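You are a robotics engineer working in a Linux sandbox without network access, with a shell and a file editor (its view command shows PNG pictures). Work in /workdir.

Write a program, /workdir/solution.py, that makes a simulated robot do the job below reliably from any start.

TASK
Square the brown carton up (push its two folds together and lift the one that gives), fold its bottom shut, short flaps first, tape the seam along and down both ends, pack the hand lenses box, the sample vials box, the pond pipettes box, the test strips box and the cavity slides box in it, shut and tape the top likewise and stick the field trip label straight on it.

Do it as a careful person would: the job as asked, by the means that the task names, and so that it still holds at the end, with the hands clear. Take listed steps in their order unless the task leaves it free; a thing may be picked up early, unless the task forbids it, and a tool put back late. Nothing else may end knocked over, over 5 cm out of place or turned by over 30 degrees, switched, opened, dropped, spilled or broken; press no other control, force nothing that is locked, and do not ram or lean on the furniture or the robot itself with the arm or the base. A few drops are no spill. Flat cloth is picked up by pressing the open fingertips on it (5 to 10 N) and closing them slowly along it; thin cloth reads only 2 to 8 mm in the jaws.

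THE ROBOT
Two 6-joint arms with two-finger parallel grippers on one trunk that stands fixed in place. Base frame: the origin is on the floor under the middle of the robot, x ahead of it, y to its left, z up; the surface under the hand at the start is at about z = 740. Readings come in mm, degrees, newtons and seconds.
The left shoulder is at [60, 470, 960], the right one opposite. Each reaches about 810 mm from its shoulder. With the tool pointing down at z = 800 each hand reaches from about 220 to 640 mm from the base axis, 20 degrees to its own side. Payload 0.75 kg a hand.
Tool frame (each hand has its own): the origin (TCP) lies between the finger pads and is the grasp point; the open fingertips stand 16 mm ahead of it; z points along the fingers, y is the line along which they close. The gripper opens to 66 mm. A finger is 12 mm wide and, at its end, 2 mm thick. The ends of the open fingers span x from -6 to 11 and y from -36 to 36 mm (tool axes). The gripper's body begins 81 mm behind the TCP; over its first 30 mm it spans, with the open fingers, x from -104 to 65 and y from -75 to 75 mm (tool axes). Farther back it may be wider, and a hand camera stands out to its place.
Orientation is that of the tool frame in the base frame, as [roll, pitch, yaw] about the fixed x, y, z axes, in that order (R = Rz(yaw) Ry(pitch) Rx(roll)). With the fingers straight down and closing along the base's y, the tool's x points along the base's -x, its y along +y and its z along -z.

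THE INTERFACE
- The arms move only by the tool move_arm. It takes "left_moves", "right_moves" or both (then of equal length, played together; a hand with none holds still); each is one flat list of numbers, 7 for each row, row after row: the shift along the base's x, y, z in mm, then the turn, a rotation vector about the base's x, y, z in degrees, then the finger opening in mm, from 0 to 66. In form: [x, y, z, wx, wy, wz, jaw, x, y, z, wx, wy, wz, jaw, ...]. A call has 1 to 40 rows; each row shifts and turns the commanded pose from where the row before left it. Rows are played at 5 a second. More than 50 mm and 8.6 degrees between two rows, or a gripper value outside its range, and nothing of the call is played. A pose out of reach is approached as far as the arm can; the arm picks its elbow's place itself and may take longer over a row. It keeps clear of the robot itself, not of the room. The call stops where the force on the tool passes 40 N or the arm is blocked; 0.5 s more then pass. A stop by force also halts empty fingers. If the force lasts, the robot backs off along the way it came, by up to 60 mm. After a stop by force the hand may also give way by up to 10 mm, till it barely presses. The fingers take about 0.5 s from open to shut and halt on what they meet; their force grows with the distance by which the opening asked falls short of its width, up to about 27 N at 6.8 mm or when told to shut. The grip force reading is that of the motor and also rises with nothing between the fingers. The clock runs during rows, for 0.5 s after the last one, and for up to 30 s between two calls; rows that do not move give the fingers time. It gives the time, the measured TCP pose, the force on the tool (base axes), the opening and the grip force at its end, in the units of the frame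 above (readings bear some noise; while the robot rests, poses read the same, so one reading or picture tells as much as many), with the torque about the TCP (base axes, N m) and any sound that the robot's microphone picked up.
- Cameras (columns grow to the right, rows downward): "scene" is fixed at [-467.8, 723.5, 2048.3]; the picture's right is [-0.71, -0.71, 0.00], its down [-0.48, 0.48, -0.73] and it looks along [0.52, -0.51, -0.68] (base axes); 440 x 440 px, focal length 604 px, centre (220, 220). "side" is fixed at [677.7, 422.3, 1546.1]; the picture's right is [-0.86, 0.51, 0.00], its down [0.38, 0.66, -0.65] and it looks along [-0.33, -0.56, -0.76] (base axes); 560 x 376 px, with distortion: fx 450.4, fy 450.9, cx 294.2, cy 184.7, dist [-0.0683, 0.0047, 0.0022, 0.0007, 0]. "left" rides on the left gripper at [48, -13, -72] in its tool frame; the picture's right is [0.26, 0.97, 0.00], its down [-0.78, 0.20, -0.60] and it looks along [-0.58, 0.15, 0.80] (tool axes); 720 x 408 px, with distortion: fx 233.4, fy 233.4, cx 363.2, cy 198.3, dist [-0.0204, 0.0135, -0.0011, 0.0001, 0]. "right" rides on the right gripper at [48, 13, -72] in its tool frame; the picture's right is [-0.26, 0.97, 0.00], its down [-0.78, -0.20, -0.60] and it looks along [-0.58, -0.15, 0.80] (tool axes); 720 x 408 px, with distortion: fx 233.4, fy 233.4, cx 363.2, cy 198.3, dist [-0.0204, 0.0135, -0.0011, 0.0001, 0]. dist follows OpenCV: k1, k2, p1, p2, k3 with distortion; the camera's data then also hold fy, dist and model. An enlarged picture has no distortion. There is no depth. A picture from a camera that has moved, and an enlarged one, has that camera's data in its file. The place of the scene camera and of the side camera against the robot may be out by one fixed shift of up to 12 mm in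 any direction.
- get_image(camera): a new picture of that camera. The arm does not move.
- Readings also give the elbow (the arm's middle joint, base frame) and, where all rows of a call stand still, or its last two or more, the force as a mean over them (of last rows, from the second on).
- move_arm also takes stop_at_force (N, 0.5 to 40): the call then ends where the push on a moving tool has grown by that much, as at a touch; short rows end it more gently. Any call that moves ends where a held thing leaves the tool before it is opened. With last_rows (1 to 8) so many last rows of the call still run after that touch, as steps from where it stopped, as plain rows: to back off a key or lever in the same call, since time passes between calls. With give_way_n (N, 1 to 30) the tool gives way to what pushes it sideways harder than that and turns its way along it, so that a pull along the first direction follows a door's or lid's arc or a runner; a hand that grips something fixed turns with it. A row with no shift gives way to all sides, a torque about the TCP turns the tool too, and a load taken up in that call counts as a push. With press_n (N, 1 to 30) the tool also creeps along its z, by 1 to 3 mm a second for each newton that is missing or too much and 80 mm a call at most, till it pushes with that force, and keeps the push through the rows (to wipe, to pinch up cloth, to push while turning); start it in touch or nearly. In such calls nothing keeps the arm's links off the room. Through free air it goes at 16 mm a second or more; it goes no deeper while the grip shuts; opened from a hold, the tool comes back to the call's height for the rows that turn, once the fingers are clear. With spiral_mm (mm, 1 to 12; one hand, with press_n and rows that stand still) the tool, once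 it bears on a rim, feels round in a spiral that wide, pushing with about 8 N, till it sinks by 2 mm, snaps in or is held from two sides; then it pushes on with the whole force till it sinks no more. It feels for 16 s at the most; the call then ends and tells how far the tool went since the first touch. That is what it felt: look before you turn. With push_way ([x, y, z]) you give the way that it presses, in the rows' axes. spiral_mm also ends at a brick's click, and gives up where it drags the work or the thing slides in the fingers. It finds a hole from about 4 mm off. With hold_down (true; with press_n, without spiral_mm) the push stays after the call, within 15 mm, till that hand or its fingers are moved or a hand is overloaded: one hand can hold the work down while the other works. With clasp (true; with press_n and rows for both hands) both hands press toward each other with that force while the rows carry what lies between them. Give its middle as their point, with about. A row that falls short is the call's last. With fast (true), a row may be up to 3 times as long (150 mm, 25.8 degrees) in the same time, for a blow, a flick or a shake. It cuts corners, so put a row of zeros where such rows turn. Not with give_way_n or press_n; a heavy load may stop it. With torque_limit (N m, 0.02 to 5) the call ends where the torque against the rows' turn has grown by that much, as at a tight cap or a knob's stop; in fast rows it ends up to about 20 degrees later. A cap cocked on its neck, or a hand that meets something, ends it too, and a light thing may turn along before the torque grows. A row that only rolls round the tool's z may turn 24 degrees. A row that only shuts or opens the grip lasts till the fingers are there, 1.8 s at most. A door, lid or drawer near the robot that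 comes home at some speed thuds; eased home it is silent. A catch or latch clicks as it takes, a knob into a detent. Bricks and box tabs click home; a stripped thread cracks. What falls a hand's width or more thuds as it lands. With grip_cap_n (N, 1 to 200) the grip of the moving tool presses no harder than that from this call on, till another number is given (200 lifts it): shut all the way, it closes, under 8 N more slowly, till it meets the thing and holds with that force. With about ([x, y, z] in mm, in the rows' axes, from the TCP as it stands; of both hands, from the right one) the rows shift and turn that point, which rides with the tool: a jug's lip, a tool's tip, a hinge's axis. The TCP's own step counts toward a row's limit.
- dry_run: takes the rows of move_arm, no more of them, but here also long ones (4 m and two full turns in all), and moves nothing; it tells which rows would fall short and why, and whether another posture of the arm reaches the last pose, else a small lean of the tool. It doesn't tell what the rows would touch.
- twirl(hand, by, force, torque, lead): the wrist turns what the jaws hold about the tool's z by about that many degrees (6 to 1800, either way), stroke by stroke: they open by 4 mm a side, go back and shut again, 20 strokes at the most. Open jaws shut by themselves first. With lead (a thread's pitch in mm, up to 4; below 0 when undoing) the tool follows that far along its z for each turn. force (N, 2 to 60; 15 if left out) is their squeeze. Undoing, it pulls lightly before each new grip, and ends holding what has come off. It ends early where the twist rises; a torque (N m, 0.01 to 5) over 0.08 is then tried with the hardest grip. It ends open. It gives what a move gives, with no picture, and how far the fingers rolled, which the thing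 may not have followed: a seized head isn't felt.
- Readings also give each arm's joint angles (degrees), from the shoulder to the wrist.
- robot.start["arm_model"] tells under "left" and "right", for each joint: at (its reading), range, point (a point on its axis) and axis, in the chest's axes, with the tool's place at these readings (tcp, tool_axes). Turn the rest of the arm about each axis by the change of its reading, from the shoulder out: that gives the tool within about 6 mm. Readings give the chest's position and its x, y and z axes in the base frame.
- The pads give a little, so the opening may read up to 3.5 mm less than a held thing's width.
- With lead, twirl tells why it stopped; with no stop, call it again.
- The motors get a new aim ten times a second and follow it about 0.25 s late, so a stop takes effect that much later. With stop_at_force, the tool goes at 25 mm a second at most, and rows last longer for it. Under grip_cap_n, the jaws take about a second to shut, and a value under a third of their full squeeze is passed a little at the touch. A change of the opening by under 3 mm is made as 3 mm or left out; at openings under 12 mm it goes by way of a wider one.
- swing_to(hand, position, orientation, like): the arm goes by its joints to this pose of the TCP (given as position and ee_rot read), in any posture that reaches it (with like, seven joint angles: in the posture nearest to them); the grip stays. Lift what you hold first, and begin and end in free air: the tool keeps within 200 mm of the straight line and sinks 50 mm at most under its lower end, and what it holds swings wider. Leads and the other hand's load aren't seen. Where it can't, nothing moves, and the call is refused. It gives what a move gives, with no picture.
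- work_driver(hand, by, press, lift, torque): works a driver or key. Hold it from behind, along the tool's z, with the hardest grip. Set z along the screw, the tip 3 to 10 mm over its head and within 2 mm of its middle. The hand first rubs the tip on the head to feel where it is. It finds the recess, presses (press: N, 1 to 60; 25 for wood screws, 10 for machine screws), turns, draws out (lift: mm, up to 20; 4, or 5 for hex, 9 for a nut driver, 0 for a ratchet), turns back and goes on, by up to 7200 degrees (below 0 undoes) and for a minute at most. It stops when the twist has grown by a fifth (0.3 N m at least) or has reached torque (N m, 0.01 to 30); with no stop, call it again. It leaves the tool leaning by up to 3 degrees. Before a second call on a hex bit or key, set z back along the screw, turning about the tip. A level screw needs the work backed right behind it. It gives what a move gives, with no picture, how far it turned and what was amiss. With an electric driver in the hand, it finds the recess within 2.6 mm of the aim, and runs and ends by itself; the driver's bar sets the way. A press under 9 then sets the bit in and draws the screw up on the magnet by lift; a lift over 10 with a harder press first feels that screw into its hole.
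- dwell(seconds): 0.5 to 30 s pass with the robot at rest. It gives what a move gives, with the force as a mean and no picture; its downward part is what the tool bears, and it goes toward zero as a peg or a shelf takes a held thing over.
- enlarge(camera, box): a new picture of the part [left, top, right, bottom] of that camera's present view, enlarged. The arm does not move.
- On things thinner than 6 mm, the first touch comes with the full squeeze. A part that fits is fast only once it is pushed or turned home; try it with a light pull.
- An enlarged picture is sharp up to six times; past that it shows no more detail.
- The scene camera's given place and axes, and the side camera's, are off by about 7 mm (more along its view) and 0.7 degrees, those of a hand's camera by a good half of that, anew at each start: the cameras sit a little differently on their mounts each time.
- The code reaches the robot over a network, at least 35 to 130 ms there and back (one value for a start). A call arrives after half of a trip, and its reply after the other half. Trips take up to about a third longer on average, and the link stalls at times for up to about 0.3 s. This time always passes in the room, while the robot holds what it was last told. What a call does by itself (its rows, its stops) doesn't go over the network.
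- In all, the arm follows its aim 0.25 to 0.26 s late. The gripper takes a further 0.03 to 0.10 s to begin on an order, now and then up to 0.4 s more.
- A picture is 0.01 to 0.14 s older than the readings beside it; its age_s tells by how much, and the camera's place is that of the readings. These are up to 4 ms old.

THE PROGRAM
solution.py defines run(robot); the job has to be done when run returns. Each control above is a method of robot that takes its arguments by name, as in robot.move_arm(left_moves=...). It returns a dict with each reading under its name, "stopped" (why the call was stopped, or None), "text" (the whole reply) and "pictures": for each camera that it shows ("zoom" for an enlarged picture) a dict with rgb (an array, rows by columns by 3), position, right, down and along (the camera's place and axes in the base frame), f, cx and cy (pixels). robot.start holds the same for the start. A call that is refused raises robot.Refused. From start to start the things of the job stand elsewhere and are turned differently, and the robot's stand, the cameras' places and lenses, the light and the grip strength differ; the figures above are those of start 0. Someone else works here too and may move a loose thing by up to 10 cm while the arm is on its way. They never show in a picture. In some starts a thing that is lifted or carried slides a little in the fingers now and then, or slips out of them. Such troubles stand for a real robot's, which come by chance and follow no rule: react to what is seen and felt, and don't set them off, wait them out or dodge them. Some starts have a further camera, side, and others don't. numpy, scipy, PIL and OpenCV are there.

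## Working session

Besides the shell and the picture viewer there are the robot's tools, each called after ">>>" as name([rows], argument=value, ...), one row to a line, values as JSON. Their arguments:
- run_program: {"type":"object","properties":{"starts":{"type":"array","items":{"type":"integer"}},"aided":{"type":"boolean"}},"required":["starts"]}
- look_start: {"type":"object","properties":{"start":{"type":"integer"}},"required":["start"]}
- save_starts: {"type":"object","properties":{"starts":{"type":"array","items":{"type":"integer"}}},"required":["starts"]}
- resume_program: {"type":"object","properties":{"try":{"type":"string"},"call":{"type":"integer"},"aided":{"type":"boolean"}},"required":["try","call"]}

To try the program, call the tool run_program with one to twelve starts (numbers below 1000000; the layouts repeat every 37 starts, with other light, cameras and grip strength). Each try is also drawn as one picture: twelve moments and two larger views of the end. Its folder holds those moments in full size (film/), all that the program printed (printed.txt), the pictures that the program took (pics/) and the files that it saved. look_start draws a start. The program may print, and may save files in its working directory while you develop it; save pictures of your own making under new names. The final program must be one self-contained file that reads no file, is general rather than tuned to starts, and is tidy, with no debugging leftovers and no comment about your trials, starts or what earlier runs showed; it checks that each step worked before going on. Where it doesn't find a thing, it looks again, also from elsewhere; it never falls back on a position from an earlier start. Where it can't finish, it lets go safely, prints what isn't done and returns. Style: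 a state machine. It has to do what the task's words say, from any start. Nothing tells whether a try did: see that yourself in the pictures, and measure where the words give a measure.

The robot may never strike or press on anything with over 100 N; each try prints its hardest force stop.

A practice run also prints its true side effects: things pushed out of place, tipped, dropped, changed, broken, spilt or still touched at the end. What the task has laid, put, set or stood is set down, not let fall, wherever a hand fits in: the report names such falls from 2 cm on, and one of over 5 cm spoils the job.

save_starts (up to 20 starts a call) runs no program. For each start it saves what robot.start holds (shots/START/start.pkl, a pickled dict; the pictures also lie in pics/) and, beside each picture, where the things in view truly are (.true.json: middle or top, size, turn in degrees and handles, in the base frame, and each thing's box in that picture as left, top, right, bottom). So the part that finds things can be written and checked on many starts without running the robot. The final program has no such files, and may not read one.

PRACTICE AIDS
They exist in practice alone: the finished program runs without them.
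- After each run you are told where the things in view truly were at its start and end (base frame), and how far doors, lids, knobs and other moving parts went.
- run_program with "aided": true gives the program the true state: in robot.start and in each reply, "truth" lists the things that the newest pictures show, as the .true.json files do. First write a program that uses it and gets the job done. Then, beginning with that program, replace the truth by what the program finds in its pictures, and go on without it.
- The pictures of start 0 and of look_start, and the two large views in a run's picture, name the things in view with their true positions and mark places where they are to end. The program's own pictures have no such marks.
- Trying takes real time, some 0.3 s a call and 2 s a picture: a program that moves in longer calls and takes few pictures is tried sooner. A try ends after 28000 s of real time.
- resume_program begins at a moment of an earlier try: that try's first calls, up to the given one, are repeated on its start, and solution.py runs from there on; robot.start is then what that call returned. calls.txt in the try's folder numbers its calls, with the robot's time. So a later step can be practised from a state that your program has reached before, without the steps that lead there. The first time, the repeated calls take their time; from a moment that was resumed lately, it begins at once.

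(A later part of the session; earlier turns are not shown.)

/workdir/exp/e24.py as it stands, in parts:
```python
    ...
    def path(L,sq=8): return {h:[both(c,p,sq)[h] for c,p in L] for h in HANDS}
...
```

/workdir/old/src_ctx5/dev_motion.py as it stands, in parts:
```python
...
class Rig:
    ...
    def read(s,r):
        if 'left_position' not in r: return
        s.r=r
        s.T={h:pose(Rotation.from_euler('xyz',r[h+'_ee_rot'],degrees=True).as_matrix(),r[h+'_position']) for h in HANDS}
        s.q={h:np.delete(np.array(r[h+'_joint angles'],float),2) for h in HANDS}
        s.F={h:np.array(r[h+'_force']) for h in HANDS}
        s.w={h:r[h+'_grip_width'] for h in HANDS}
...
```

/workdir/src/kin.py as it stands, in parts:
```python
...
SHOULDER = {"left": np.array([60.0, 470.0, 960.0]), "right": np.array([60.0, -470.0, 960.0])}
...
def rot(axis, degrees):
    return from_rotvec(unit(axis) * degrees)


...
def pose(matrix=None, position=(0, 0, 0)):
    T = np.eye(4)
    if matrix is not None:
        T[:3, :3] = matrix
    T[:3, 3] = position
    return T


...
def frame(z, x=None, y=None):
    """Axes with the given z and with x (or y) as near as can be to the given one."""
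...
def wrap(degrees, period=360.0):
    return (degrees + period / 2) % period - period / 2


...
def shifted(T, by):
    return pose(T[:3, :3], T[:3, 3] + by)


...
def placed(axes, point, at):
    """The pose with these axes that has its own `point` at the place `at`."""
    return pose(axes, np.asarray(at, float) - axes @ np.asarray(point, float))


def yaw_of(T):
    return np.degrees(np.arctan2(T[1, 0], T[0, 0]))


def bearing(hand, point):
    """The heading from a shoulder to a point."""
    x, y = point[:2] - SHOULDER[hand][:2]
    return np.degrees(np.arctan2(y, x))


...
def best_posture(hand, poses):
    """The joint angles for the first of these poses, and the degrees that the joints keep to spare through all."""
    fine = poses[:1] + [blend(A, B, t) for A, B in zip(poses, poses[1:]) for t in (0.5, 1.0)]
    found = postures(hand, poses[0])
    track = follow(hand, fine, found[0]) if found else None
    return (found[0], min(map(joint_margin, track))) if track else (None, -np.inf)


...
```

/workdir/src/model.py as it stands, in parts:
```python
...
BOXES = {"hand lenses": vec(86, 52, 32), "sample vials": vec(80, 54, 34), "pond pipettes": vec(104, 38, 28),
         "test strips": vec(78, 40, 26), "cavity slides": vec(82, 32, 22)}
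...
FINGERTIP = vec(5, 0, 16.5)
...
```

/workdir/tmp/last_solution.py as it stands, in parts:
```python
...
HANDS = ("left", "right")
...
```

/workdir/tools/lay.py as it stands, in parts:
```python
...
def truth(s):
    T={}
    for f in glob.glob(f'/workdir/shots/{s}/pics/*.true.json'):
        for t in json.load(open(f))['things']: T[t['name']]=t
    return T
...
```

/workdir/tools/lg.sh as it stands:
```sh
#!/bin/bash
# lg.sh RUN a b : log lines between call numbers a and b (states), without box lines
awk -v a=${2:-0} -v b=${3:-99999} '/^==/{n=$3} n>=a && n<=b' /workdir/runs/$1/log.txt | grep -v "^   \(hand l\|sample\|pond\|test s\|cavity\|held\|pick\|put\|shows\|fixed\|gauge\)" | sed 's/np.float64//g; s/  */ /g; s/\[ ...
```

>>> run_program(starts=[24,16,40,42,13,27], aided=true)

```text
start 24: the program ran to its end; ended at 1295 s after 876 calls; force stops 0; side effects: none; picture: runs/108_start24/film.png
truly, at the start (base frame, mm): brown carton middle [365.0, -126.0, 743.0], turned -98.0 degrees; hand lenses box middle [345.0, 168.0, 756.0], turned -35.0 degrees; brown carton inside top [325.0, -121.0, 815.0], turned -98.0 degrees; sample vials box middle [367.0, 62.0, 758.0], turned 82.0 degrees; pond pipettes box middle [400.0, 298.0, 754.0], turned 165.0 degrees; test strips box middle [228.0, 116.0, 753.0], turned -122.0 degrees; cavity slides box middle [550.0, 163.0, 751.0], turned 166.0 degrees; field trip label middle [555.0, -47.0, 815.0], turned -96.0 degrees; brown carton left wall middle [370.0, -92.0, 750.0], turned to 2.0 degrees (shut 90.0, open 0.0); brown carton back wall middle [344.0, -265.0, 752.0], turned to 178.0 degrees (shut 90.0, open 0.0); brown carton front top flap middle [445.0, -138.0, 743.0], turned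 to 0.0 degrees (shut 90.0, open 0.0); brown carton left top flap middle [446.0, -103.0, 750.0], turned to 0.0 degrees (shut 90.0, open 0.0); brown carton back top flap middle [425.0, -277.0, 752.0], turned to 0.0 degrees (shut 90.0, open 0.0); brown carton front bottom flap middle [284.0, -114.0, 743.0], turned to 0.0 degrees (shut 90.0, open 0.0); brown carton left bottom flap middle [293.0, -80.0, 750.0], turned to 0.0 degrees (shut 90.0, open 0.0); brown carton back bottom flap middle [264.0, -253.0, 752.0], turned to 0.0 degrees (shut 90.0, open 0.0)
truly, at the end (base frame, mm): brown carton middle [447.0, -175.0, 789.0], turned -112.0 degrees; hand lenses box middle [391.0, -117.0, 764.0], turned 159.0 degrees; brown carton inside top [381.0, -149.0, 749.0], turned -112.0 degrees; sample vials box middle [363.0, -183.0, 765.0], turned 159.0 degrees; pond pipettes box middle [372.0, -154.0, 796.0], turned 160.0 degrees; test strips box middle [372.0, -99.0, 794.0], turned 150.0 degrees; cavity slides box middle [342.0, -197.0, 794.0], turned -22.0 degrees; field trip label middle [555.0, -47.0, 815.0], turned -96.0 degrees; brown carton left wall middle [419.0, -52.0, 789.0], turned to 87.5 degrees (shut 90.0, open 0.0); brown carton left top flap middle [408.0, -82.0, 846.0], turned to 64.3 degrees (shut 90.0, open 0.0); brown carton left bottom flap middle [407.0, -86.0, 747.0], turned to 89.7 degrees (shut 90.0, open 0.0); label feeder middle [588.0, -50.0, 777.0], turned -96.0 degrees; brown carton back top flap middle [313.0, -128.0, 870.0], turned to 2.0 degrees (shut 90.0, open 0.0); brown carton front top flap middle [469.0, -184.0, 861.0], turned to -41.8 degrees (shut 90.0, open 0.0); brown carton back wall middle [312.0, -128.0, 789.0], turned to 92.5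 degrees (shut 90.0, open 0.0); brown carton front bottom flap middle [414.0, -162.0, 743.0], turned to 90.0 degrees (shut 90.0, open 0.0)
truly, parts that move: brown carton left wall turns from 90 (shut) to 0 (open) degrees: 2 at the start, 2 to 135 on the way, 87.5 at the end; brown carton back wall turns from 90 (shut) to 0 (open) degrees: 178 at the start, 45 to 178 on the way, 92.5 at the end; brown carton front top flap turns from 90 (shut) to 0 (open) degrees: 0 at the start, -84.7 to 1 on the way, -41.8 at the end; brown carton left top flap turns from 90 (shut) to 0 (open) degrees: 0 at the start, -47.2 to 109.4 on the way, 64.3 at the end; brown carton back top flap turns from 90 (shut) to 0 (open) degrees: 0 at the start, -56.9 to 16.8 on the way, 2 at the end; brown carton front bottom flap turns from 90 (shut) to 0 (open) degrees: 0 at the start, -4.4 to 90.4 on the way, 90 at the end; brown carton left bottom flap turns from 90 (shut) to 0 (open) degrees: 0 at the start, 0 to 103.9 on the way, 89.7 at the end; brown carton back bottom flap turns from 90 (shut) to 0 (open) degrees: 0 at the start, -9.5 to 90.2 on the way, 90 at the end
tape_right_wall: something holds the tape gun up
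pack_boxes: a move fell short: stopped in row 3 (left hand): the held thing left the tool; the commanded pose is now the measured one
pack_boxes: the cavity slides box is not where it was
fold_near_flap: the near flap does not lie over the short ones
bring_back: the right arm cannot reach [ 320. -318.  836.]
bring_back: the right arm cannot reach [ 320. -318.  836.]
bring_back: the right arm cannot reach [ 320. -318.  836.]
bring_back: the right arm cannot reach [ 320. -317.  836.]
bring_back: the right arm cannot reach [ 320. -317.  836.]

start 16: the program ran to its end; ended at 227 s after 248 calls; force stops 0; side effects: none; picture: runs/108_start16/film.png
truly, at the start (base frame, mm): brown carton middle [469.0, -143.0, 743.0], turned -76.0 degrees; hand lenses box middle [455.0, 65.0, 756.0], turned 73.0 degrees; brown carton inside top [431.0, -153.0, 815.0], turned -76.0 degrees; sample vials box middle [407.0, 191.0, 757.0], turned -102.0 degrees; pond pipettes box middle [648.0, 90.0, 754.0], turned -134.0 degrees; test strips box middle [357.0, 71.0, 753.0], turned -47.0 degrees; cavity slides box middle [529.0, 150.0, 751.0], turned 174.0 degrees; field trip label middle [663.0, -109.0, 815.0], turned -89.0 degrees; brown carton back bottom flap middle [425.0, -299.0, 752.0], turned to 0.0 degrees (shut 90.0, open 0.0); brown carton front bottom flap middle [390.0, -164.0, 743.0], turned to 0.0 degrees (shut 90.0, open 0.0); brown carton back wall middle [504.0, -279.0, 752.0], turned to 178.0 degrees (shut 90.0, open 0.0); brown carton left bottom flap middle [385.0, -129.0, 750.0], turned to 0.0 degrees (shut 90.0, open 0.0); brown carton right bottom flap middle [438.0, -332.0, 746.0], turned to -0.0 degrees (shut 90.0, open 0.0);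 brown carton left wall middle [460.0, -109.0, 750.0], turned to 2.0 degrees (shut 90.0, open 0.0); brown carton right wall middle [513.0, -313.0, 746.0], turned to 2.0 degrees (shut 90.0, open 0.0); brown carton back top flap middle [583.0, -259.0, 752.0], turned to 0.0 degrees (shut 90.0, open 0.0)
truly, at the end (base frame, mm): brown carton middle [469.0, -143.0, 743.0], turned -76.0 degrees; hand lenses box middle [339.0, 309.0, 756.0], turned 150.0 degrees; brown carton inside top [431.0, -153.0, 815.0], turned -76.0 degrees; sample vials box middle [407.0, 191.0, 757.0], turned -102.0 degrees; pond pipettes box middle [681.0, 46.0, 754.0], turned -132.0 degrees; test strips box middle [500.0, 268.0, 753.0], turned -25.0 degrees; cavity slides box middle [529.0, 150.0, 751.0], turned 174.0 degrees; field trip label middle [663.0, -109.0, 815.0], turned -89.0 degrees; red tape gun middle [528.0, -518.0, 769.0], turned 11.0 degrees; brown carton right bottom flap middle [438.0, -332.0, 746.0], turned to -0.0 degrees (shut 90.0, open 0.0); brown carton back bottom flap middle [425.0, -299.0, 752.0], turned to 0.0 degrees (shut 90.0, open 0.0); brown carton right wall middle [513.0, -313.0, 746.0], turned to 2.0 degrees (shut 90.0, open 0.0); brown carton back wall middle [504.0, -279.0, 752.0], turned to 178.0 degrees (shut 90.0, open 0.0)
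truly, parts that move: brown carton back bottom flap turns from 90 (shut) to 0 (open) degrees: 0 at the start, 0 to 0 on the way, 0 at the end; brown carton front bottom flap turns from 90 (shut) to 0 (open) degrees: 0 at the start, 0 to 0 on the way, 0 at the end; brown carton back wall turns from 90 (shut) to 0 (open) degrees: 178 at the start, 178 to 178 on the way, 178 at the end; brown carton left bottom flap turns from 90 (shut) to 0 (open) degrees: 0 at the start, 0 to 0 on the way, 0 at the end; brown carton right bottom flap turns from 90 (shut) to 0 (open) degrees: -0 at the start, -0 to -0 on the way, -0 at the end; brown carton left wall turns from 90 (shut) to 0 (open) degrees: 2 at the start, 2 to 2 on the way, 2 at the end; brown carton right wall turns from 90 (shut) to 0 (open) degrees: 2 at the start, 2 to 2 on the way, 2 at the end; brown carton back top flap turns from 90 (shut) to 0 (open) degrees: 0 at the start, 0 to 0 on the way, 0 at the end
clear_site: the test strips box is not in the jaws
clear_site: no hand gets at the pond pipettes box
clear_site: no hand gets at the pond pipettes box
clear_site: no hand gets at the pond pipettes box
clear_site: no hand gets at the pond pipettes box
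clear_site: no hand gets at the pond pipettes box
Not done: square the carton up, fold the bottom shut, tape the bottom, pack the hand lenses box, pack the sample vials box, pack the pond pipettes box, pack the test strips box, pack the cavity slides box, fold the top shut, tape the top, stick the label on straight

start 40: the program ran to its end; ended at 631 s after 611 calls; force stops 1, the hardest at 49 N; side effects: none; picture: runs/108_start40/film.png
truly, at the start (base frame, mm): brown carton middle [352.0, -262.0, 743.0], turned -100.0 degrees; hand lenses box middle [301.0, 65.0, 756.0], turned 169.0 degrees; brown carton inside top [313.0, -256.0, 815.0], turned -100.0 degrees; sample vials box middle [374.0, -25.0, 757.0], turned -18.0 degrees; pond pipettes box middle [400.0, 89.0, 754.0], turned -89.0 degrees; test strips box middle [520.0, 184.0, 753.0], turned 179.0 degrees; cavity slides box middle [500.0, 88.0, 751.0], turned 158.0 degrees; field trip label middle [635.0, -134.0, 815.0], turned -106.0 degrees; brown carton left top flap middle [434.0, -241.0, 750.0], turned to 0.0 degrees (shut 90.0, open 0.0); brown carton front top flap middle [432.0, -276.0, 743.0], turned to 0.0 degrees (shut 90.0, open 0.0); brown carton left wall middle [358.0, -228.0, 750.0], turned to 2.0 degrees (shut 90.0, open 0.0); brown carton back top flap middle [408.0, -414.0, 752.0], turned to 0.0 degrees (shut 90.0, open 0.0); brown carton back wall middle [328.0, -400.0, 752.0], turned to 178.0 degrees (shut 90.0, open 0.0); brown carton left bottom flap middle [281.0, -215.0, 750.0], turned to 0.0 degrees (shut 90.0, open 0.0); brown carton front bottom flap middle [271.0, -249.0, 743.0], turned to 0.0 degrees (shut 90.0, open 0.0); brown carton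 right wall middle [322.0, -435.0, 746.0], turned to 2.0 degrees (shut 90.0, open 0.0)
truly, at the end (base frame, mm): brown carton middle [339.0, -149.0, 743.0], turned -89.0 degrees; hand lenses box middle [288.0, 184.0, 756.0], turned 130.0 degrees; brown carton inside top [299.0, -150.0, 815.0], turned -89.0 degrees; sample vials box middle [291.0, 386.0, 757.0], turned 160.0 degrees; pond pipettes box middle [369.0, 265.0, 754.0], turned 147.0 degrees; test strips box middle [520.0, 184.0, 753.0], turned 179.0 degrees; cavity slides box middle [490.0, 302.0, 751.0], turned 159.0 degrees; field trip label middle [635.0, -134.0, 815.0], turned -106.0 degrees; brown carton right wall middle [341.0, -320.0, 769.0], turned to 21.6 degrees (shut 90.0, open 0.0); brown carton left wall middle [338.0, -108.0, 773.0], turned to 21.6 degrees (shut 90.0, open 0.0); brown carton back wall middle [340.0, -279.0, 799.0], turned to 158.4 degrees (shut 90.0, open 0.0); brown carton right bottom flap middle [263.0, -321.0, 769.0], turned to -0.0 degrees (shut 90.0, open 0.0); brown carton left bottom flap middle [261.0, -109.0, 773.0], turned to 0.0 degrees (shut 90.0, open 0.0); brown carton back bottom flap middle [259.0, -280.0, 799.0], turned to 0.2 degrees (shut 90.0, open 0.0); brown carton right top flap middle [418.0, -319.0, 769.0], turned to -0.0 degrees (shut 90.0, open 0.0); brown carton left top flap middle [416.0, -107.0, 773.0], turned to 0.0 degrees (shut 90.0, open 0.0)
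truly, parts that move: brown carton left top flap turns from 90 (shut) to 0 (open) degrees: 0 at the start, 0 to 0 on the way, 0 at the end; brown carton front top flap turns from 90 (shut) to 0 (open) degrees: 0 at the start, 0 to 1.1 on the way, 0.4 at the end; brown carton left wall turns from 90 (shut) to 0 (open) degrees: 2 at the start, 2 to 96.7 on the way, 21.6 at the end; brown carton back top flap turns from 90 (shut) to 0 (open) degrees: 0 at the start, 0 to 0 on the way, 0 at the end; brown carton back wall turns from 90 (shut) to 0 (open) degrees: 178 at the start, 83.3 to 178 on the way, 158.4 at the end; brown carton left bottom flap turns from 90 (shut) to 0 (open) degrees: 0 at the start, 0 to 0.1 on the way, 0 at the end; brown carton front bottom flap turns from 90 (shut) to 0 (open) degrees: 0 at the start, 0 to 1.2 on the way, 0.4 at the end; brown carton right wall turns from 90 (shut) to 0 (open) degrees: 2 at the start, 2 to 96.7 on the way, 21.6 at the end
drag_carton: a move fell short: stopped in row 8 (right hand): the force on the tool passed its limit at 49 N (the readings are from after the stop); the commanded pose is now the measured one
open_carton: the carton is not to be seen
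take_stock: the carton is not to be seen
take_stock: the carton is not to be seen
take_stock: the carton is not to be seen
drag_carton: the flat carton does not follow the hand
open_carton: the carton has sprung back
drag_carton: the flat carton does not follow the hand
open_carton: the fold did not give

start 42: the program ran to its end; ended at 1202 s after 892 calls; force stops 0; side effects: none; picture: runs/108_start42/film.png
truly, at the start (base frame, mm): brown carton middle [284.0, -173.0, 743.0], turned -95.0 degrees; hand lenses box middle [285.0, 153.0, 756.0], turned -177.0 degrees; brown carton inside top [245.0, -170.0, 815.0], turned -95.0 degrees; sample vials box middle [513.0, 109.0, 757.0], turned 143.0 degrees; pond pipettes box middle [389.0, 139.0, 754.0], turned 65.0 degrees; test strips box middle [267.0, 290.0, 753.0], turned 147.0 degrees; cavity slides box middle [290.0, 66.0, 751.0], turned 153.0 degrees; field trip label middle [511.0, -57.0, 815.0], turned -87.0 degrees; brown carton front top flap middle [365.0, -180.0, 743.0], turned to 0.0 degrees (shut 90.0, open 0.0); brown carton left top flap middle [364.0, -145.0, 750.0], turned to 0.0 degrees (shut 90.0, open 0.0); brown carton back top flap middle [354.0, -319.0, 752.0], turned to 0.0 degrees (shut 90.0, open 0.0); brown carton left wall middle [287.0, -138.0, 750.0], turned to 2.0 degrees (shut 90.0, open 0.0); brown carton back wall middle [273.0, -313.0, 752.0], turned to 178.0 degrees (shut 90.0, open 0.0); brown carton right top flap middle [347.0, -354.0, 746.0], turned to -0.0 degrees (shut 90.0, open 0.0); brown carton right wall middle [270.0, -348.0, 746.0], turned to 2.0 degrees (shut 90.0, open 0.0); brown carton left bottom flap middle [210.0, -132.0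, 750.0], turned to 0.0 degrees (shut 90.0, open 0.0)
truly, at the end (base frame, mm): brown carton middle [417.0, -142.0, 789.0], turned -91.0 degrees; hand lenses box middle [342.0, -102.0, 765.0], turned 179.0 degrees; brown carton inside top [345.0, -141.0, 749.0], turned -91.0 degrees; sample vials box middle [342.0, -169.0, 765.0], turned 179.0 degrees; pond pipettes box middle [340.0, -140.0, 795.0], turned -179.0 degrees; cavity slides box middle [328.0, -186.0, 794.0], turned 179.0 degrees; field trip label middle [379.0, -145.0, 837.0], turned -1.0 degrees; brown carton right top flap middle [342.0, -215.0, 831.0], turned to 89.8 degrees (shut 90.0, open 0.0); brown carton back top flap middle [309.0, -147.0, 834.0], turned to 90.1 degrees (shut 90.0, open 0.0); brown carton right wall middle [343.0, -251.0, 789.0], turned to 87.3 degrees (shut 90.0, open 0.0); brown carton front top flap middle [381.0, -141.0, 835.0], turned to 90.1 degrees (shut 90.0, open 0.0); brown carton back wall middle [273.0, -146.0, 789.0], turned to 92.7 degrees (shut 90.0, open 0.0); brown carton left top flap middle [348.0, -73.0, 831.0], turned to 89.8 degrees (shut 90.0, open 0.0); brown carton back bottom flap middle [309.0, -147.0, 743.0], turned to 90.0 degrees (shut 90.0, open 0.0); brown carton front bottom flap middle [381.0, -141.0, 743.0], turned to 90.0 degrees (shut 90.0, open 0.0); brown carton left wall middle [347.0, -37.0, 789.0], turned to 87.3 degrees (shut 90.0, open 0.0)
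truly, parts that move: brown carton front top flap turns from 90 (shut) to 0 (open) degrees: 0 at the start, -95.1 to 90.1 on the way, 90.1 at the end; brown carton left top flap turns from 90 (shut) to 0 (open) degrees: 0 at the start, -59.3 to 107.8 on the way, 89.8 at the end; brown carton back top flap turns from 90 (shut) to 0 (open) degrees: 0 at the start, -74 to 90.3 on the way, 90.1 at the end; brown carton left wall turns from 90 (shut) to 0 (open) degrees: 2 at the start, 2 to 135 on the way, 87.3 at the end; brown carton back wall turns from 90 (shut) to 0 (open) degrees: 178 at the start, 45 to 178 on the way, 92.7 at the end; brown carton right top flap turns from 90 (shut) to 0 (open) degrees: -0 at the start, -77.9 to 104 on the way, 89.8 at the end; brown carton right wall turns from 90 (shut) to 0 (open) degrees: 2 at the start, 2 to 135 on the way, 87.3 at the end; brown carton left bottom flap turns from 90 (shut) to 0 (open) degrees: 0 at the start, 0 to 105.8 on the way, 89.7 at the end
pack_boxes: the hand lenses box is not where it was
pack_boxes: a move fell short: stopped in row 5 (right hand): the held thing left the tool; the commanded pose is now the measured one
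The job is done.

start 13: the program ran to its end; ended at 1429 s after 1008 calls; force stops 0; side effects: none; picture: runs/108_start13/film.png
truly, at the start (base frame, mm): brown carton middle [389.0, -190.0, 743.0], turned -106.0 degrees; hand lenses box middle [329.0, 5.0, 756.0], turned -76.0 degrees; brown carton inside top [351.0, -179.0, 815.0], turned -106.0 degrees; sample vials box middle [505.0, 170.0, 757.0], turned -164.0 degrees; pond pipettes box middle [325.0, 234.0, 754.0], turned 23.0 degrees; test strips box middle [246.0, 144.0, 753.0], turned 14.0 degrees; cavity slides box middle [538.0, 14.0, 751.0], turned -99.0 degrees; field trip label middle [600.0, -123.0, 815.0], turned -90.0 degrees; brown carton left wall middle [399.0, -156.0, 750.0], turned to 2.0 degrees (shut 90.0, open 0.0); brown carton left bottom flap middle [324.0, -134.0, 750.0], turned to 0.0 degrees (shut 90.0, open 0.0); brown carton front bottom flap middle [311.0, -167.0, 743.0], turned to 0.0 degrees (shut 90.0, open 0.0); brown carton back wall middle [350.0, -324.0, 752.0], turned to 178.0 degrees (shut 90.0, open 0.0); brown carton back bottom flap middle [272.0, -301.0, 752.0], turned to 0.0 degrees (shut 90.0, open 0.0); brown carton left top flap middle [473.0, -177.0, 750.0], turned to 0.0 degrees (shut 90.0, open 0.0); brown carton front top flap middle [467.0, -212.0, 743.0], turned to 0.0 degrees (shut 90.0, open 0.0); brown carton back top flap middle [428.0, -347.0, 752.0], turned to 0.0 degrees (shut 90.0, open 0.0)
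truly, at the end (base frame, mm): brown carton middle [418.0, -159.0, 789.0], turned -93.0 degrees; hand lenses box middle [350.0, -119.0, 765.0], turned 176.0 degrees; brown carton inside top [347.0, -155.0, 749.0], turned -93.0 degrees; sample vials box middle [346.0, -190.0, 765.0], turned 177.0 degrees; pond pipettes box middle [345.0, -155.0, 796.0], turned 174.0 degrees; test strips box middle [335.0, -107.0, 794.0], turned 177.0 degrees; cavity slides box middle [328.0, -209.0, 794.0], turned 177.0 degrees; field trip label middle [379.0, -160.0, 837.0], turned -3.0 degrees; brown carton right top flap middle [341.0, -229.0, 831.0], turned to 89.7 degrees (shut 90.0, open 0.0); red tape gun middle [435.0, -619.0, 769.0], turned 0.0 degrees; brown carton right wall middle [340.0, -264.0, 789.0], turned to 87.7 degrees (shut 90.0, open 0.0); brown carton back top flap middle [310.0, -158.0, 835.0], turned to 89.9 degrees (shut 90.0, open 0.0); brown carton front top flap middle [383.0, -157.0, 835.0], turned to 89.9 degrees (shut 90.0, open 0.0); brown carton right bottom flap middle [341.0, -229.0, 747.0], turned to 89.7 degrees (shut 90.0, open 0.0); brown carton back wall middle [275.0, -156.0, 789.0], turned to 92.3 degrees (shut 90.0, open 0.0)
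truly, parts that move: brown carton left wall turns from 90 (shut) to 0 (open) degrees: 2 at the start, 2 to 135 on the way, 87.7 at the end; brown carton left bottom flap turns from 90 (shut) to 0 (open) degrees: 0 at the start, 0 to 105 on the way, 89.7 at the end; brown carton front bottom flap turns from 90 (shut) to 0 (open) degrees: 0 at the start, -3.2 to 90.4 on the way, 90 at the end; brown carton back wall turns from 90 (shut) to 0 (open) degrees: 178 at the start, 45 to 178 on the way, 92.3 at the end; brown carton back bottom flap turns from 90 (shut) to 0 (open) degrees: 0 at the start, -9.2 to 90.3 on the way, 90 at the end; brown carton left top flap turns from 90 (shut) to 0 (open) degrees: 0 at the start, -55 to 93.3 on the way, 89.7 at the end; brown carton front top flap turns from 90 (shut) to 0 (open) degrees: 0 at the start, -95.7 to 90 on the way, 89.9 at the end; brown carton back top flap turns from 90 (shut) to 0 (open) degrees: 0 at the start, -59.7 to 89.9 on the way, 89.9 at the end
turn_upright: a move fell short: row 2 (row 2: joint 6 at its end (1 is at the shoulder); short by 5.0 mm and 0.0 degrees)
bring_back: a move fell short: row 3 (row 3: joint 6 at its end (1 is at the shoulder); short by 5.0 mm and 0.0 degrees)
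pack_boxes: a move fell short: stopped in row 5 (left hand): the held thing left the tool; the commanded pose is now the measured one
pack_boxes: a move fell short: stopped in row 5 (left hand): the held thing left the tool; the commanded pose is now the measured one
check_flaps: the flaps do not lie flat
check_flaps: the flaps do not lie flat
check_flaps: the flaps do not lie flat
check_flaps: the flaps do not lie flat
The job is done.

start 27: the program ran to its end; ended at 1592 s after 1148 calls; force stops 0; side effects: none; picture: runs/108_start27/film.png
truly, at the start (base frame, mm): brown carton middle [409.0, -204.0, 743.0], turned -85.0 degrees; hand lenses box middle [248.0, 51.0, 756.0], turned 75.0 degrees; brown carton inside top [370.0, -208.0, 815.0], turned -85.0 degrees; sample vials box middle [558.0, 86.0, 757.0], turned -179.0 degrees; pond pipettes box middle [286.0, 198.0, 754.0], turned -9.0 degrees; test strips box middle [409.0, 63.0, 753.0], turned 86.0 degrees; cavity slides box middle [341.0, 77.0, 751.0], turned -108.0 degrees; field trip label middle [615.0, -77.0, 815.0], turned -103.0 degrees; brown carton back bottom flap middle [340.0, -351.0, 752.0], turned to 0.0 degrees (shut 90.0, open 0.0); brown carton back wall middle [421.0, -343.0, 752.0], turned to 178.0 degrees (shut 90.0, open 0.0); brown carton left bottom flap middle [329.0, -176.0, 750.0], turned to 0.0 degrees (shut 90.0, open 0.0); brown carton left wall middle [406.0, -169.0, 750.0], turned to 2.0 degrees (shut 90.0, open 0.0); brown carton right bottom flap middle [347.0, -385.0, 746.0], turned to -0.0 degrees (shut 90.0, open 0.0); brown carton right wall middle [424.0, -379.0, 746.0], turned to 2.0 degrees (shut 90.0, open 0.0); brown carton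 front bottom flap middle [328.0, -211.0, 743.0], turned to 0.0 degrees (shut 90.0, open 0.0); brown carton back top flap middle [502.0, -336.0, 752.0], turned to 0.0 degrees (shut 90.0, open 0.0)
truly, at the end (base frame, mm): brown carton middle [422.0, -160.0, 789.0], turned -94.0 degrees; hand lenses box middle [352.0, -119.0, 765.0], turned -3.0 degrees; brown carton inside top [351.0, -156.0, 749.0], turned -94.0 degrees; sample vials box middle [348.0, -189.0, 765.0], turned 177.0 degrees; pond pipettes box middle [346.0, -157.0, 795.0], turned 176.0 degrees; test strips box middle [338.0, -104.0, 794.0], turned 177.0 degrees; cavity slides box middle [330.0, -208.0, 794.0], turned 176.0 degrees; field trip label middle [383.0, -161.0, 837.0], turned -3.0 degrees; red tape gun middle [360.0, -608.0, 769.0], turned 8.0 degrees; brown carton right top flap middle [345.0, -230.0, 831.0], turned to 89.7 degrees (shut 90.0, open 0.0); brown carton right wall middle [344.0, -266.0, 789.0], turned to 87.4 degrees (shut 90.0, open 0.0); brown carton back top flap middle [314.0, -160.0, 835.0], turned to 90.0 degrees (shut 90.0, open 0.0); brown carton front top flap middle [387.0, -158.0, 835.0], turned to 89.8 degrees (shut 90.0, open 0.0); brown carton right bottom flap middle [345.0, -230.0, 747.0], turned to 89.7 degrees (shut 90.0, open 0.0); brown carton back wall middle [279.0, -158.0, 789.0], turned to 92.6 degrees (shut 90.0, open 0.0)
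truly, parts that move: brown carton back bottom flap turns from 90 (shut) to 0 (open) degrees: 0 at the start, -7.1 to 90.3 on the way, 90 at the end; brown carton back wall turns from 90 (shut) to 0 (open) degrees: 178 at the start, 45 to 178 on the way, 92.6 at the end; brown carton left bottom flap turns from 90 (shut) to 0 (open) degrees: 0 at the start, 0 to 98.7 on the way, 89.7 at the end; brown carton left wall turns from 90 (shut) to 0 (open) degrees: 2 at the start, 2 to 135 on the way, 87.4 at the end; brown carton right bottom flap turns from 90 (shut) to 0 (open) degrees: -0 at the start, -0 to 111.3 on the way, 89.7 at the end; brown carton right wall turns from 90 (shut) to 0 (open) degrees: 2 at the start, 2 to 135 on the way, 87.4 at the end; brown carton front bottom flap turns from 90 (shut) to 0 (open) degrees: 0 at the start, -3.2 to 90.4 on the way, 90 at the end; brown carton back top flap turns from 90 (shut) to 0 (open) degrees: 0 at the start, -61.5 to 90.3 on the way, 90 at the end
clear_site: a move fell short: stopped in row 6 (left hand): the held thing left the tool; the commanded pose is now the measured one
open_carton: the fold did not give
check_tape: there is no tape on the seam
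tape_right_wall: something holds the tape gun up
The job is done.
```

```bash
cd /workdir; grep -v "^   \(fixed\|cal\|mat\)" runs/108_start16/log.txt | sed -n 1,60p | sed 's/  */ /g; s/\[ /[/g' | cut -c1-170
```

```text
== survey 0 t0
 C #32 LRLRLR 2617 0.99 d0.3 ly [483.1 -210.8 -75.6 2. ] [0 0 0 0] | err [-3.2 0.4 0. 0. ] [0 0 0 0] 
 hand lenses #32 LRLRLR 728 0.94 d0.4 [450.9 66. 756. 73.6] | err [-4.1 1. 0. 0.6] 
 sample vials #32 LRLRLR 480 0.94 d0.5 [402.1 191.9 757. -101.9] | err [-4.9 0.9 0. 0.1] 
 pond pipette #32 LRLRLR 420 0.80 d0.6 [644.4 91.3 754. -134.8] | err [-3.6 1.3 0. -0.8] 
 test strips #32 LRLRLR 522 0.96 d0.5 [351. 70.6 753. -47.1] | err [-6. -0.4 0. -0.1] 
 cavity slide #32 LRLRLR 469 0.89 d0.6 [525.5 151.7 751. 174. ] | err [-3.5 1.7 0. -0. ] 
 red tape gun #32 LRLRLR 1137 0.87 d0.5 [521.7 -518.8 769. 11.6] | err [-6.3 -0.8 0. 0.6] 
 field trip l #32 LRLRLR 531 0.49 d0.7 [657.6 -108.5 817.9 -90. ] | err [-5.4 0.5 2.9 -1. ] 
 gauge -0.12 [-5.1 0.9 0. ]
== clear_site 38 t0
 test strips #42 Lscsi 129 0.98 d0.8 [352.2 70.6 753. -47. ] | err [-0.1 -1.3 0. 0.1] 
 pick test strips [0.1 1.5 -0.7]
!! TROUBLE clear_site 46 the test strips box is not in the jaws
 PEEK 47 Bb=0 Bw=178 Fb=0 Ft=0 Lb=0 Lt=0 Lw=2
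== take_stock 47 t0
 C #54 LRscsi 443 0.92 d0.7 ly [482.3 -210. -75.5 2.3] [0 0 0 0] | err [1.2 0.5 0.2 0.3] [0 0 0 0] 
 C #60 LRscsi 531 0.90 d0.6 ly [483.5 -210.4 -75.7 2.3] [0 0 0 0] | err [2.6 0.1 -0.1 0.3] [0 0 0 0] 
 hand lenses #65 Lscsi 99 0.90 d0.9 [450.8 65.4 756. 73.4] | err [0.5 -0.3 0. 0.6] 
 sample vials #68 Lscsi 120 0.91 d0.8 [401.8 191.5 757. -101.9] | err [-0.8 -0.3 0. 0.2] 
 pond pipette #71 Lscsi 103 0.92 d1.5 [645.3 91.3 754. -134.3] | err [1.9 1. 0. -0.2] 
 test strips #74 Lscsi 109 0.97 d0.9 [329.8 131.1 753. -49. ] | err [-0.7 -0.8 0. 0.1] 
 cavity slide #77 Lscsi 80 0.99 d0.9 [525.2 150.8 751. 174.5] | err [0.6 0.3 0. 0.7] 
== clear_site 77 t0
 test strips #81 Lscsi 132 0.97 d0.8 [330.3 131.2 753. -48.8] | err [-0.1 -0.7 0. 0.3] 
 pick test strips [-0.9 2.2 -0.5]
 held #89 L 34 0.69 d2.3 [3.7 0.1 0.3 -0. 0.7 -0. ] | true [3.9 -0.3 1.9] 2
 put test strips [-1.4 0.6 -1.7]
 test strips #98 Lscsi 104 0.96 d0.8 [495. 269.3 753. -25.3] | err [-0.8 0.7 0. -0.2] 
 hand lenses #102 Lscsi 103 0.92 d0.8 [450.8 66.4 756. 73.4] | err [0.4 0.7 0. 0.5] 
 pick hand lenses [2.2 -0.2 2. ]
 held #110 L 64 0.80 d1.4 [-0.3 -0.3 4.1 -0. -0.8 -0. ] | true [-0.7 -0.3 2.7] 1
 put hand lenses [-0.2 0.8 1.8]
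 hand lenses #119 Lscsi 147 0.97 d0.7 [335.1 310.3 756. 149.6] | err [0.2 0.4 0. -0.3] 
 pond pipette #124 Lscsi 110 0.95 d1.1 [662.1 66.5 754. -153.8] | err [0.8 0.2 0. 0.3] 
 pond pipette #130 LRscsi 166 0.88 d0.7 [676.3 49.5 754. -132.5] | err [0. 3.2 0. -0.4] 
!! TROUBLE clear_site 130 no hand gets at the pond pipettes box
 PEEK 131 Bt=0 Bw=178 Fb=0 Ft=0 Lb=0 Lt=0 Lw=2 Rt=-0
== take_stock 131 t0
 C #136 LRscsi 454 0.92 d0.7 ly [482.5 -209. -75.6 2. ] [0 0 0 0] | err [1.4 1.5 0.2 0. ] [0 0 0 0] 
 C #142 LRscsi 541 0.87 d0.6 ly [483.3 -210.3 -75.8 2.3] [0 0 0 0] | err [2.4 0.2 -0.2 0.3] [0 0 0 0] 
 hand lenses #147 Lscsi 107 0.96 d0.8 [334.9 309.8 756. 149.4] | err [0.1 -0.2 0. -0.5] 
 sample vials #150 Lscsi 118 0.90 d0.8 [401.8 191.6 757. -102.1] | err [-0.8 -0.2 0. 0. ] 
 pond pipette #154 LRscsi 144 0.86 d1.0 [677.5 50.2 754. -132.6] | err [1.2 3.9 0. -0.4] 
 test strips #157 Lscsi 94 0.92 d1.1 [495. 268.9 753. -25.2] | err [-0.8 0.3 0. -0.1] 
 cavity slide #160 Lscsi 76 1.00 d0.9 [525.5 150.9 751. 174.6] | err [0.9 0.3 0. 0.7] 
== clear_site 160 t0
!! TROUBLE clear_site 160 no hand gets at the pond pipettes box
 PEEK 161 Bb=0 Bw=178 Rb=-0 Rw=2
== take_stock 161 t0
 C #165 LRscsi 447 0.90 d0.8 ly [482.8 -210.2 -75.7 2.2] [0 0 0 0] | err [1.7 0.3 0.1 0.2] [0 0 0 0] 
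 C #171 LRscsi 495 0.90 d0.6 ly [483. -210.1 -75.7 2.4] [0 0 0 0] | err [2. 0.4 0. 0.4] [0 0 0 0] 
 hand lenses #176 Lscsi 112 0.96 d0.8 [335. 309.8 756. 149.5] | err [0.2 -0.2 0. -0.4] 
 sample vials #179 Lscsi 119 0.89 d0.8 [401.9 191.7 757. -102.1] | err [-0.7 -0.1 0. 0. ] 
 pond pipette #183 LRscsi 144 0.86 d1.0 [677.2 50. 754. -132.5] | err [0.9 3.8 0. -0.4] 
 test strips #186 Lscsi 98 0.92 d1.0 [495.3 269. 753. -25.3] | err [-0.5 0.3 0. -0.2] 
 cavity slide #189 Lscsi 67 1.00 d1.1 [525.6 151.1 751. 174.9] | err [1.1 0.5 0. 1.1] 
== clear_site 189 t0
!! TROUBLE clear_site 189 no hand gets at the pond pipettes box
 PEEK 190 Bb=0 Bw=178 Rb=-0 Rw=2
```

```bash
cd /workdir; cat > tmp/r5.py <<'EOF'
import sys; exec(open('/workdir/tools/lib.py').read()); sys.path.insert(0,'/workdir/tools'); from lay import truth
P=lambda t:pose(rot(Z,t['yaw']),t['centre'])
def tool(size,twist, tip, lean, turn):
    axes = rot(Z, twist) @ rot(Y, lean) @ rot(X, tip) @ frame(-Z, x=X) @ rot(Z, turn)
    return placed(axes, FINGERTIP, (0, 0, size[2] / 2 - 14))
ways = sorted(itertools.product((0, -12, 12, -24, 24), (0, -7, 7, -14, 14), (0, -15, 15, -30, 30, -42, 42), (0, 180)), key=lambda w: abs(w[0]) / 6 + abs(w[1]) / 4 + abs(w[2]) / 15)
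for s in range(37):
    TR=truth(s)
    for name,size in BOXES.items():
        t=TR.get(name+' box')
        if not t: print(s,name,'unseen'); continue
        T=P(t); r=np.linalg.norm(T[:2,3]-SHOULDER['left'][:2]); out=[]
        if r<600: continue
        for h in HANDS:
            w=next((w for w in ways if size[1] / np.cos(np.radians(w[0])) + abs(w[0]) / 5 <= 59 and best_posture(h,[shifted(T@tool(size,*w),60*Z),T@tool(size,*w)])[1]>3),None); out.append(w and w[:3])
        if out[0] is None or out[0][0] or out[0][1]: print(s,name[:6],T[:2,3],'r%.0f'%r,'a%.0f'%wrap(yaw_of(T)-bearing('left',T[:3,3]),180),'rR%.0f'%np.linalg.norm(T[:2,3]-SHOULDER['right'][:2]),*out)
EOF
python3 tmp/r5.py; grep -n "UPPER\|FOREARM\b" src/kin.py | head -3; sed -n 66,76p src/kin.py
```

```text
0 hand l [578.  86.] r645 a-66 rR760 (0, -7, 30) None
2 hand l [535.  -9.] r675 a-82 rR662 None (0, 0, -30)
4 cavity [492.  39.] r610 a74 rR668 (0, 7, 0) (0, 0, 30)
11 sample [528.  55.] r625 a-86 rR703 (0, -14, 0) (0, 0, -42)
13 cavity [538.  14.] r661 a-55 rR680 (0, 7, -30) (0, 0, 42)
16 pond p [648.  90.] r700 a79 rR812 None None
17 cavity [572.  91.] r637 a73 rR760 (0, -14, 0) None
22 sample [544.  71.] r627 a-85 rR726 (0, -14, 0) (0, 0, -42)
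22 pond p [551. -41.] r709 a55 rR652 (-12, -14, -42) (0, 0, -30)
28 sample [558. -19.] r698 a-78 rR672 None (0, 0, -30)
31 cavity [640. 183.] r647 a80 rR873 (0, 14, 15) None
35 pond p [527.  25.] r645 a59 rR681 (0, -7, -15) (0, 0, -42)
7:UPPER_ARM, FOREARM, HAND = np.array([59.55, 0.0, 300.0]), 300.0, 199.8
70:    elbow = SHOULDER[hand] + R @ UPPER_ARM
72:    wrist = elbow + R[:, 2] * FOREARM
def forward(hand, q):
    """Tool pose, elbow and wrist for six joint angles."""
    s = SIDE[hand]
    R = rot(Z, s * q[0]) @ rot(Y, q[1])
    elbow = SHOULDER[hand] + R @ UPPER_ARM
    R = R @ rot(Y, q[2])
    wrist = elbow + R[:, 2] * FOREARM
    R = R @ rot(Z, s * q[3]) @ rot(Y, q[4]) @ rot(Z, s * q[5])
    return pose(R, wrist + R[:, 2] * HAND), elbow, wrist
```

```bash
cd /workdir; W=150 tools/lg.sh 108_start40 100 620 | grep -v "lookout" | head -80
```

```text
== drag_carton 124 t175
 C #128 Rscsi 395 0.98 d0.8 ly [351.4 -325. -99.3 2. ] [0 0 0 0] | err [1.1 -1.3 0.1 0. ] [0 0 0 0] 
130 t182 r p[351.6 -337.1 772.4] e[0.7 2.3 8.5] F[-0. -0. 2.] w65.2 stopped in row 8 (right hand): the force on the tool passed its limit at 49 N 
!! TROUBLE drag_carton 130 a move fell short: stopped in row 8 (right hand): the force on the tool passed its limit at 49 N 
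 PEEK 131 Bb=0 Bt=0 Bw=178 Fb=0 Ft=0 Lw=2 Rb=-0 Rt=-0 Rw=2
== take_stock 131 t0
 C #136 Rscsi 415 0.96 d0.8 ly [350.1 -325.3 -99.4 3.3] [0 0 0 0] | err [-0.3 -1.7 0.1 1.3] [0 0 0 0] 
 C #142 LRscsi 586 0.93 d0.7 ly [350.7 -326.2 -99.3 2.8] [0 0 0 0] | err [0.6 -2.6 0.1 0.8] [0 0 0 0] 
== clear_site 158 t0
== drag_carton 158 t0
 C #162 Rscsi 398 0.97 d0.8 ly [351.2 -324.7 -99.3 2.8] [0 0 0 0] | err [0.8 -1.1 0.1 0.8] [0 0 0 0] 
 C #169 Rscsi 383 0.97 d0.8 ly [352.7 -195.5 -90.7 2.8] [0 0 0 0] | err [0.4 -0.6 -0.1 0.8] [0 0 0 0] 
== open_carton 169 t0
 C #175 LRscsi 410 0.96 d0.7 ly [353.1 -196.3 -90.7 2.8] [0 0 0 0] | err [1. -1.4 -0. 0.8] [0 0 0 0] 
 span 351.07 351.12 15.6 2.21 8.62
 C #193 LRscsi 70 0.16 d1.4 NONE | true [346.1 -113. -92.6 34.7] [1 0 0 0] 
 C #198 scsiLRscsi 142 0.14 d1.1 NONE | true [346. -113. -92.8 34.7] [1 0 0 0] 
 C #203 scsiLRscsi 258 0.17 d0.9 NONE | true [346.2 -113. -92.7 34.7] [0 0 0 0] 
 C #208 scsiLRscsi 378 0.17 d0.5 NONE | true [346.1 -113. -92.6 34.7] [1 0 0 0] 
 C #213 scsiLRscsi 462 0.16 d0.5 NONE | true [346. -112.9 -92.7 34.7] [1 0 0 0] 
 C #218 scsiLRscsi 506 0.15 d0.5 NONE | true [346.2 -113. -92.8 34.7] [0 0 0 0] 
 C #223 scsiLRscsi 543 0.14 d0.5 NONE | true [346. -112.9 -92.5 34.7] [1 0 0 0] 
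 C #228 scsiLRscsi 595 0.14 d0.4 NONE | true [346.2 -112.8 -92.5 34.7] [0 0 0 0] 
!! TROUBLE open_carton 228 the carton is not to be seen
 PEEK 229 Bb=0 Bt=0 Bw=145 Lb=0 Lw=35 Rb=-0 Rt=-0 Rw=35
== take_stock 229 t0
 C #234 Lscsi 182 0.53 d1.6 NONE | true [346.1 -112.8 -92.5 34.7] [0 0 0 0] 
 C #239 scsiLRscsi 112 0.14 d1.7 NONE | true [346. -112.8 -92.4 34.7] [1 0 0 0] 
 C #244 scsiLRscsi 225 0.17 d1.1 NONE | true [346.2 -113. -92.7 34.7] [0 0 0 0] 
 C #249 scsiLRscsi 318 0.17 d0.6 NONE | true [346.1 -113. -92.6 34.7] [1 0 0 0] 
 C #254 scsiLRscsi 386 0.15 d0.6 NONE | true [346. -112.9 -92.7 34.7] [1 0 0 0] 
 C #259 scsiLRscsi 432 0.14 d0.5 NONE | true [346.2 -113. -92.8 34.7] [0 0 0 0] 
 C #264 scsiLRscsi 519 0.14 d0.5 NONE | true [346. -112.9 -92.5 34.7] [1 0 0 0] 
 C #269 scsiLRscsi 563 0.14 d0.5 NONE | true [346.2 -112.8 -92.5 34.7] [0 0 0 0] 
!! TROUBLE take_stock 269 the carton is not to be seen
 PEEK 270 Bb=0 Bt=0 Bw=145 Lb=0 Lw=35 Rb=-0 Rt=-0 Rw=35
== take_stock 270 t0
 C #276 Lscsi 191 0.54 d1.6 NONE | true [346.1 -112.8 -92.5 34.7] [0 0 0 0] 
 C #281 scsiLRscsi 131 0.16 d1.5 NONE | true [346. -112.8 -92.4 34.7] [1 0 0 0] 
 C #286 scsiLRscsi 236 0.17 d1.0 NONE | true [346.2 -113. -92.7 34.7] [0 0 0 0] 
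 C #291 scsiLRscsi 998 0.46 d0.7 NONE | true [346.2 -113. -92.7 34.7] [0 0 0 0] 
 C #296 scsiLRscsi 427 0.16 d0.6 NONE | true [345.9 -113.1 -92.7 34.7] [1 0 0 0] 
 C #301 scsiLRscsi 485 0.15 d0.5 NONE | true [346.2 -113. -92.8 34.7] [0 0 0 0] 
 C #306 scsiLRscsi 515 0.14 d0.5 NONE | true [346. -112.9 -92.5 34.7] [1 0 0 0] 
 C #311 scsiLRscsi 568 0.14 d0.5 NONE | true [346.2 -112.8 -92.5 34.7] [0 0 0 0] 
!! TROUBLE take_stock 311 the carton is not to be seen
 PEEK 312 Bb=0 Bt=0 Bw=145 Lb=0 Lw=35 Rb=-0 Rt=-0 Rw=35
== take_stock 312 t0
 C #317 Lscsi 181 0.53 d1.6 NONE | true [346.1 -112.8 -92.5 34.7] [0 0 0 0] 
 C #322 scsiLRscsi 131 0.18 d1.5 NONE | true [346. -112.8 -92.4 34.7] [1 0 0 0] 
 C #327 scsiLRscsi 231 0.17 d1.0 NONE | true [346.2 -113. -92.7 34.7] [0 0 0 0] 
 C #332 scsiLRscsi 352 0.18 d0.6 NONE | true [346.1 -113. -92.6 34.7] [1 0 0 0] 
 C #337 scsiLRscsi 438 0.17 d0.6 NONE | true [346. -112.9 -92.7 34.7] [1 0 0 0] 
 C #342 scsiLRscsi 490 0.15 d0.6 NONE | true [346.2 -113. -92.8 34.7] [0 0 0 0] 
 C #347 scsiLRscsi 512 0.14 d0.5 NONE | true [346. -112.9 -92.5 34.7] [1 0 0 0] 
 C #352 scsiLRscsi 579 0.14 d0.5 NONE | true [346.2 -112.8 -92.5 34.7] [0 0 0 0] 
!! TROUBLE take_stock 352 the carton is not to be seen
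 PEEK 353 Bb=0 Bt=0 Bw=145 Lb=0 Lw=35 Rb=-0 Rt=-0 Rw=35
== take_stock 353 t0
 C #358 scsi 158 0.56 d2.8 NONE | true [346.1 -112.8 -92.5 34.7] [0 0 0 0] 
 C #363 scsiLRscsi 133 0.19 d1.4 NONE | true [346. -112.8 -92.4 34.7] [1 0 0 0] 
 C #368 scsiLRscsi 223 0.17 d1.0 NONE | true [346.2 -113. -92.7 34.7] [0 0 0 0] 
 C #373 scsiLRscsi 1868 0.96 d0.4 ly [346.3 -114.2 -92.7 35.5] [0 0 0 0] | err [0.1 -1.3 -0.2 0.8] [0 0 0 0] 
 C #379 LRscsi 578 0.95 d0.6 ly [346.4 -113.6 -92.7 35.4] [0 0 0 0] | err [0.2 -0.6 -0. 0.7] [0 0 0 0] 
== clear_site 399 t0
== drag_carton 400 t431
 C #405 LRscsi 398 0.96 d0.7 ly [346.4 -114.1 -92.6 35.6] [0 0 0 0] | err [0.1 -1.2 0. 0.9] [0 0 0 0] 
 C #412 Rscsi 368 0.97 d0.8 ly [347.7 -179.8 -90. 7.4] [0 0 0 0] | err [-0.1 -1.1 -0. 0.9] [0 0 0 0] 
 C #416 Rscsi 389 0.97 d0.8 ly [348.1 -179.3 -90. 7.4] [0 0 0 0] | err [0.2 -0.7 -0. 0.9] [0 0 0 0] 
 C #423 Rscsi 382 0.97 d0.8 ly [346.9 -200.1 -89.3 6.9] [0 0 0 0] | err [0.3 -0.8 0. 0.8] [0 0 0 0] 
 C #427 Rscsi 384 0.96 d0.8 ly [347.2 -200.1 -89.3 6.9] [0 0 0 0] | err [0.5 -0.8 0. 0.8] [0 0 0 0] 
 C #434 Rscsi 384 0.97 d0.8 ly [347.9 -200.4 -89.2 6.8] [0 0 0 0] | err [0.4 -1. 0. 0.9] [0 0 0 0] 
 C #438 Rscsi 382 0.97 d0.8 ly [347.9 -200.4 -89.2 6.8] [0 0 0 0] | err [0.4 -1. 0. 0.9] [0 0 0 0] 
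 C #445 Rscsi 385 0.97 d0.8 ly [347.7 -200.9 -89.4 6.8] [0 0 0 0] | err [-0.1 -0.9 0. 0.9] [0 0 0 0] 
!! TROUBLE drag_carton 445 the flat carton does not follow the hand
 PEEK 446 Bb=0 Bt=0 Bw=174 Ft=0 Lw=6 Rb=-0 Rt=-0 Rw=6
== take_stock 446 t0
 C #449 scsi 269 0.96 d1.5 ly [347.8 -203. -89.4 7. ] [0 0 0 0] | err [0.2 -3. -0.1 1.1] [0 0 0 0] 
 C #455 LRscsi 591 0.97 d0.6 ly [348.4 -200.9 -89.4 6.4] [0 0 0 0] | err [1.2 -0.9 -0. 0.5] [0 0 0 0] 
== clear_site 472 t0
```

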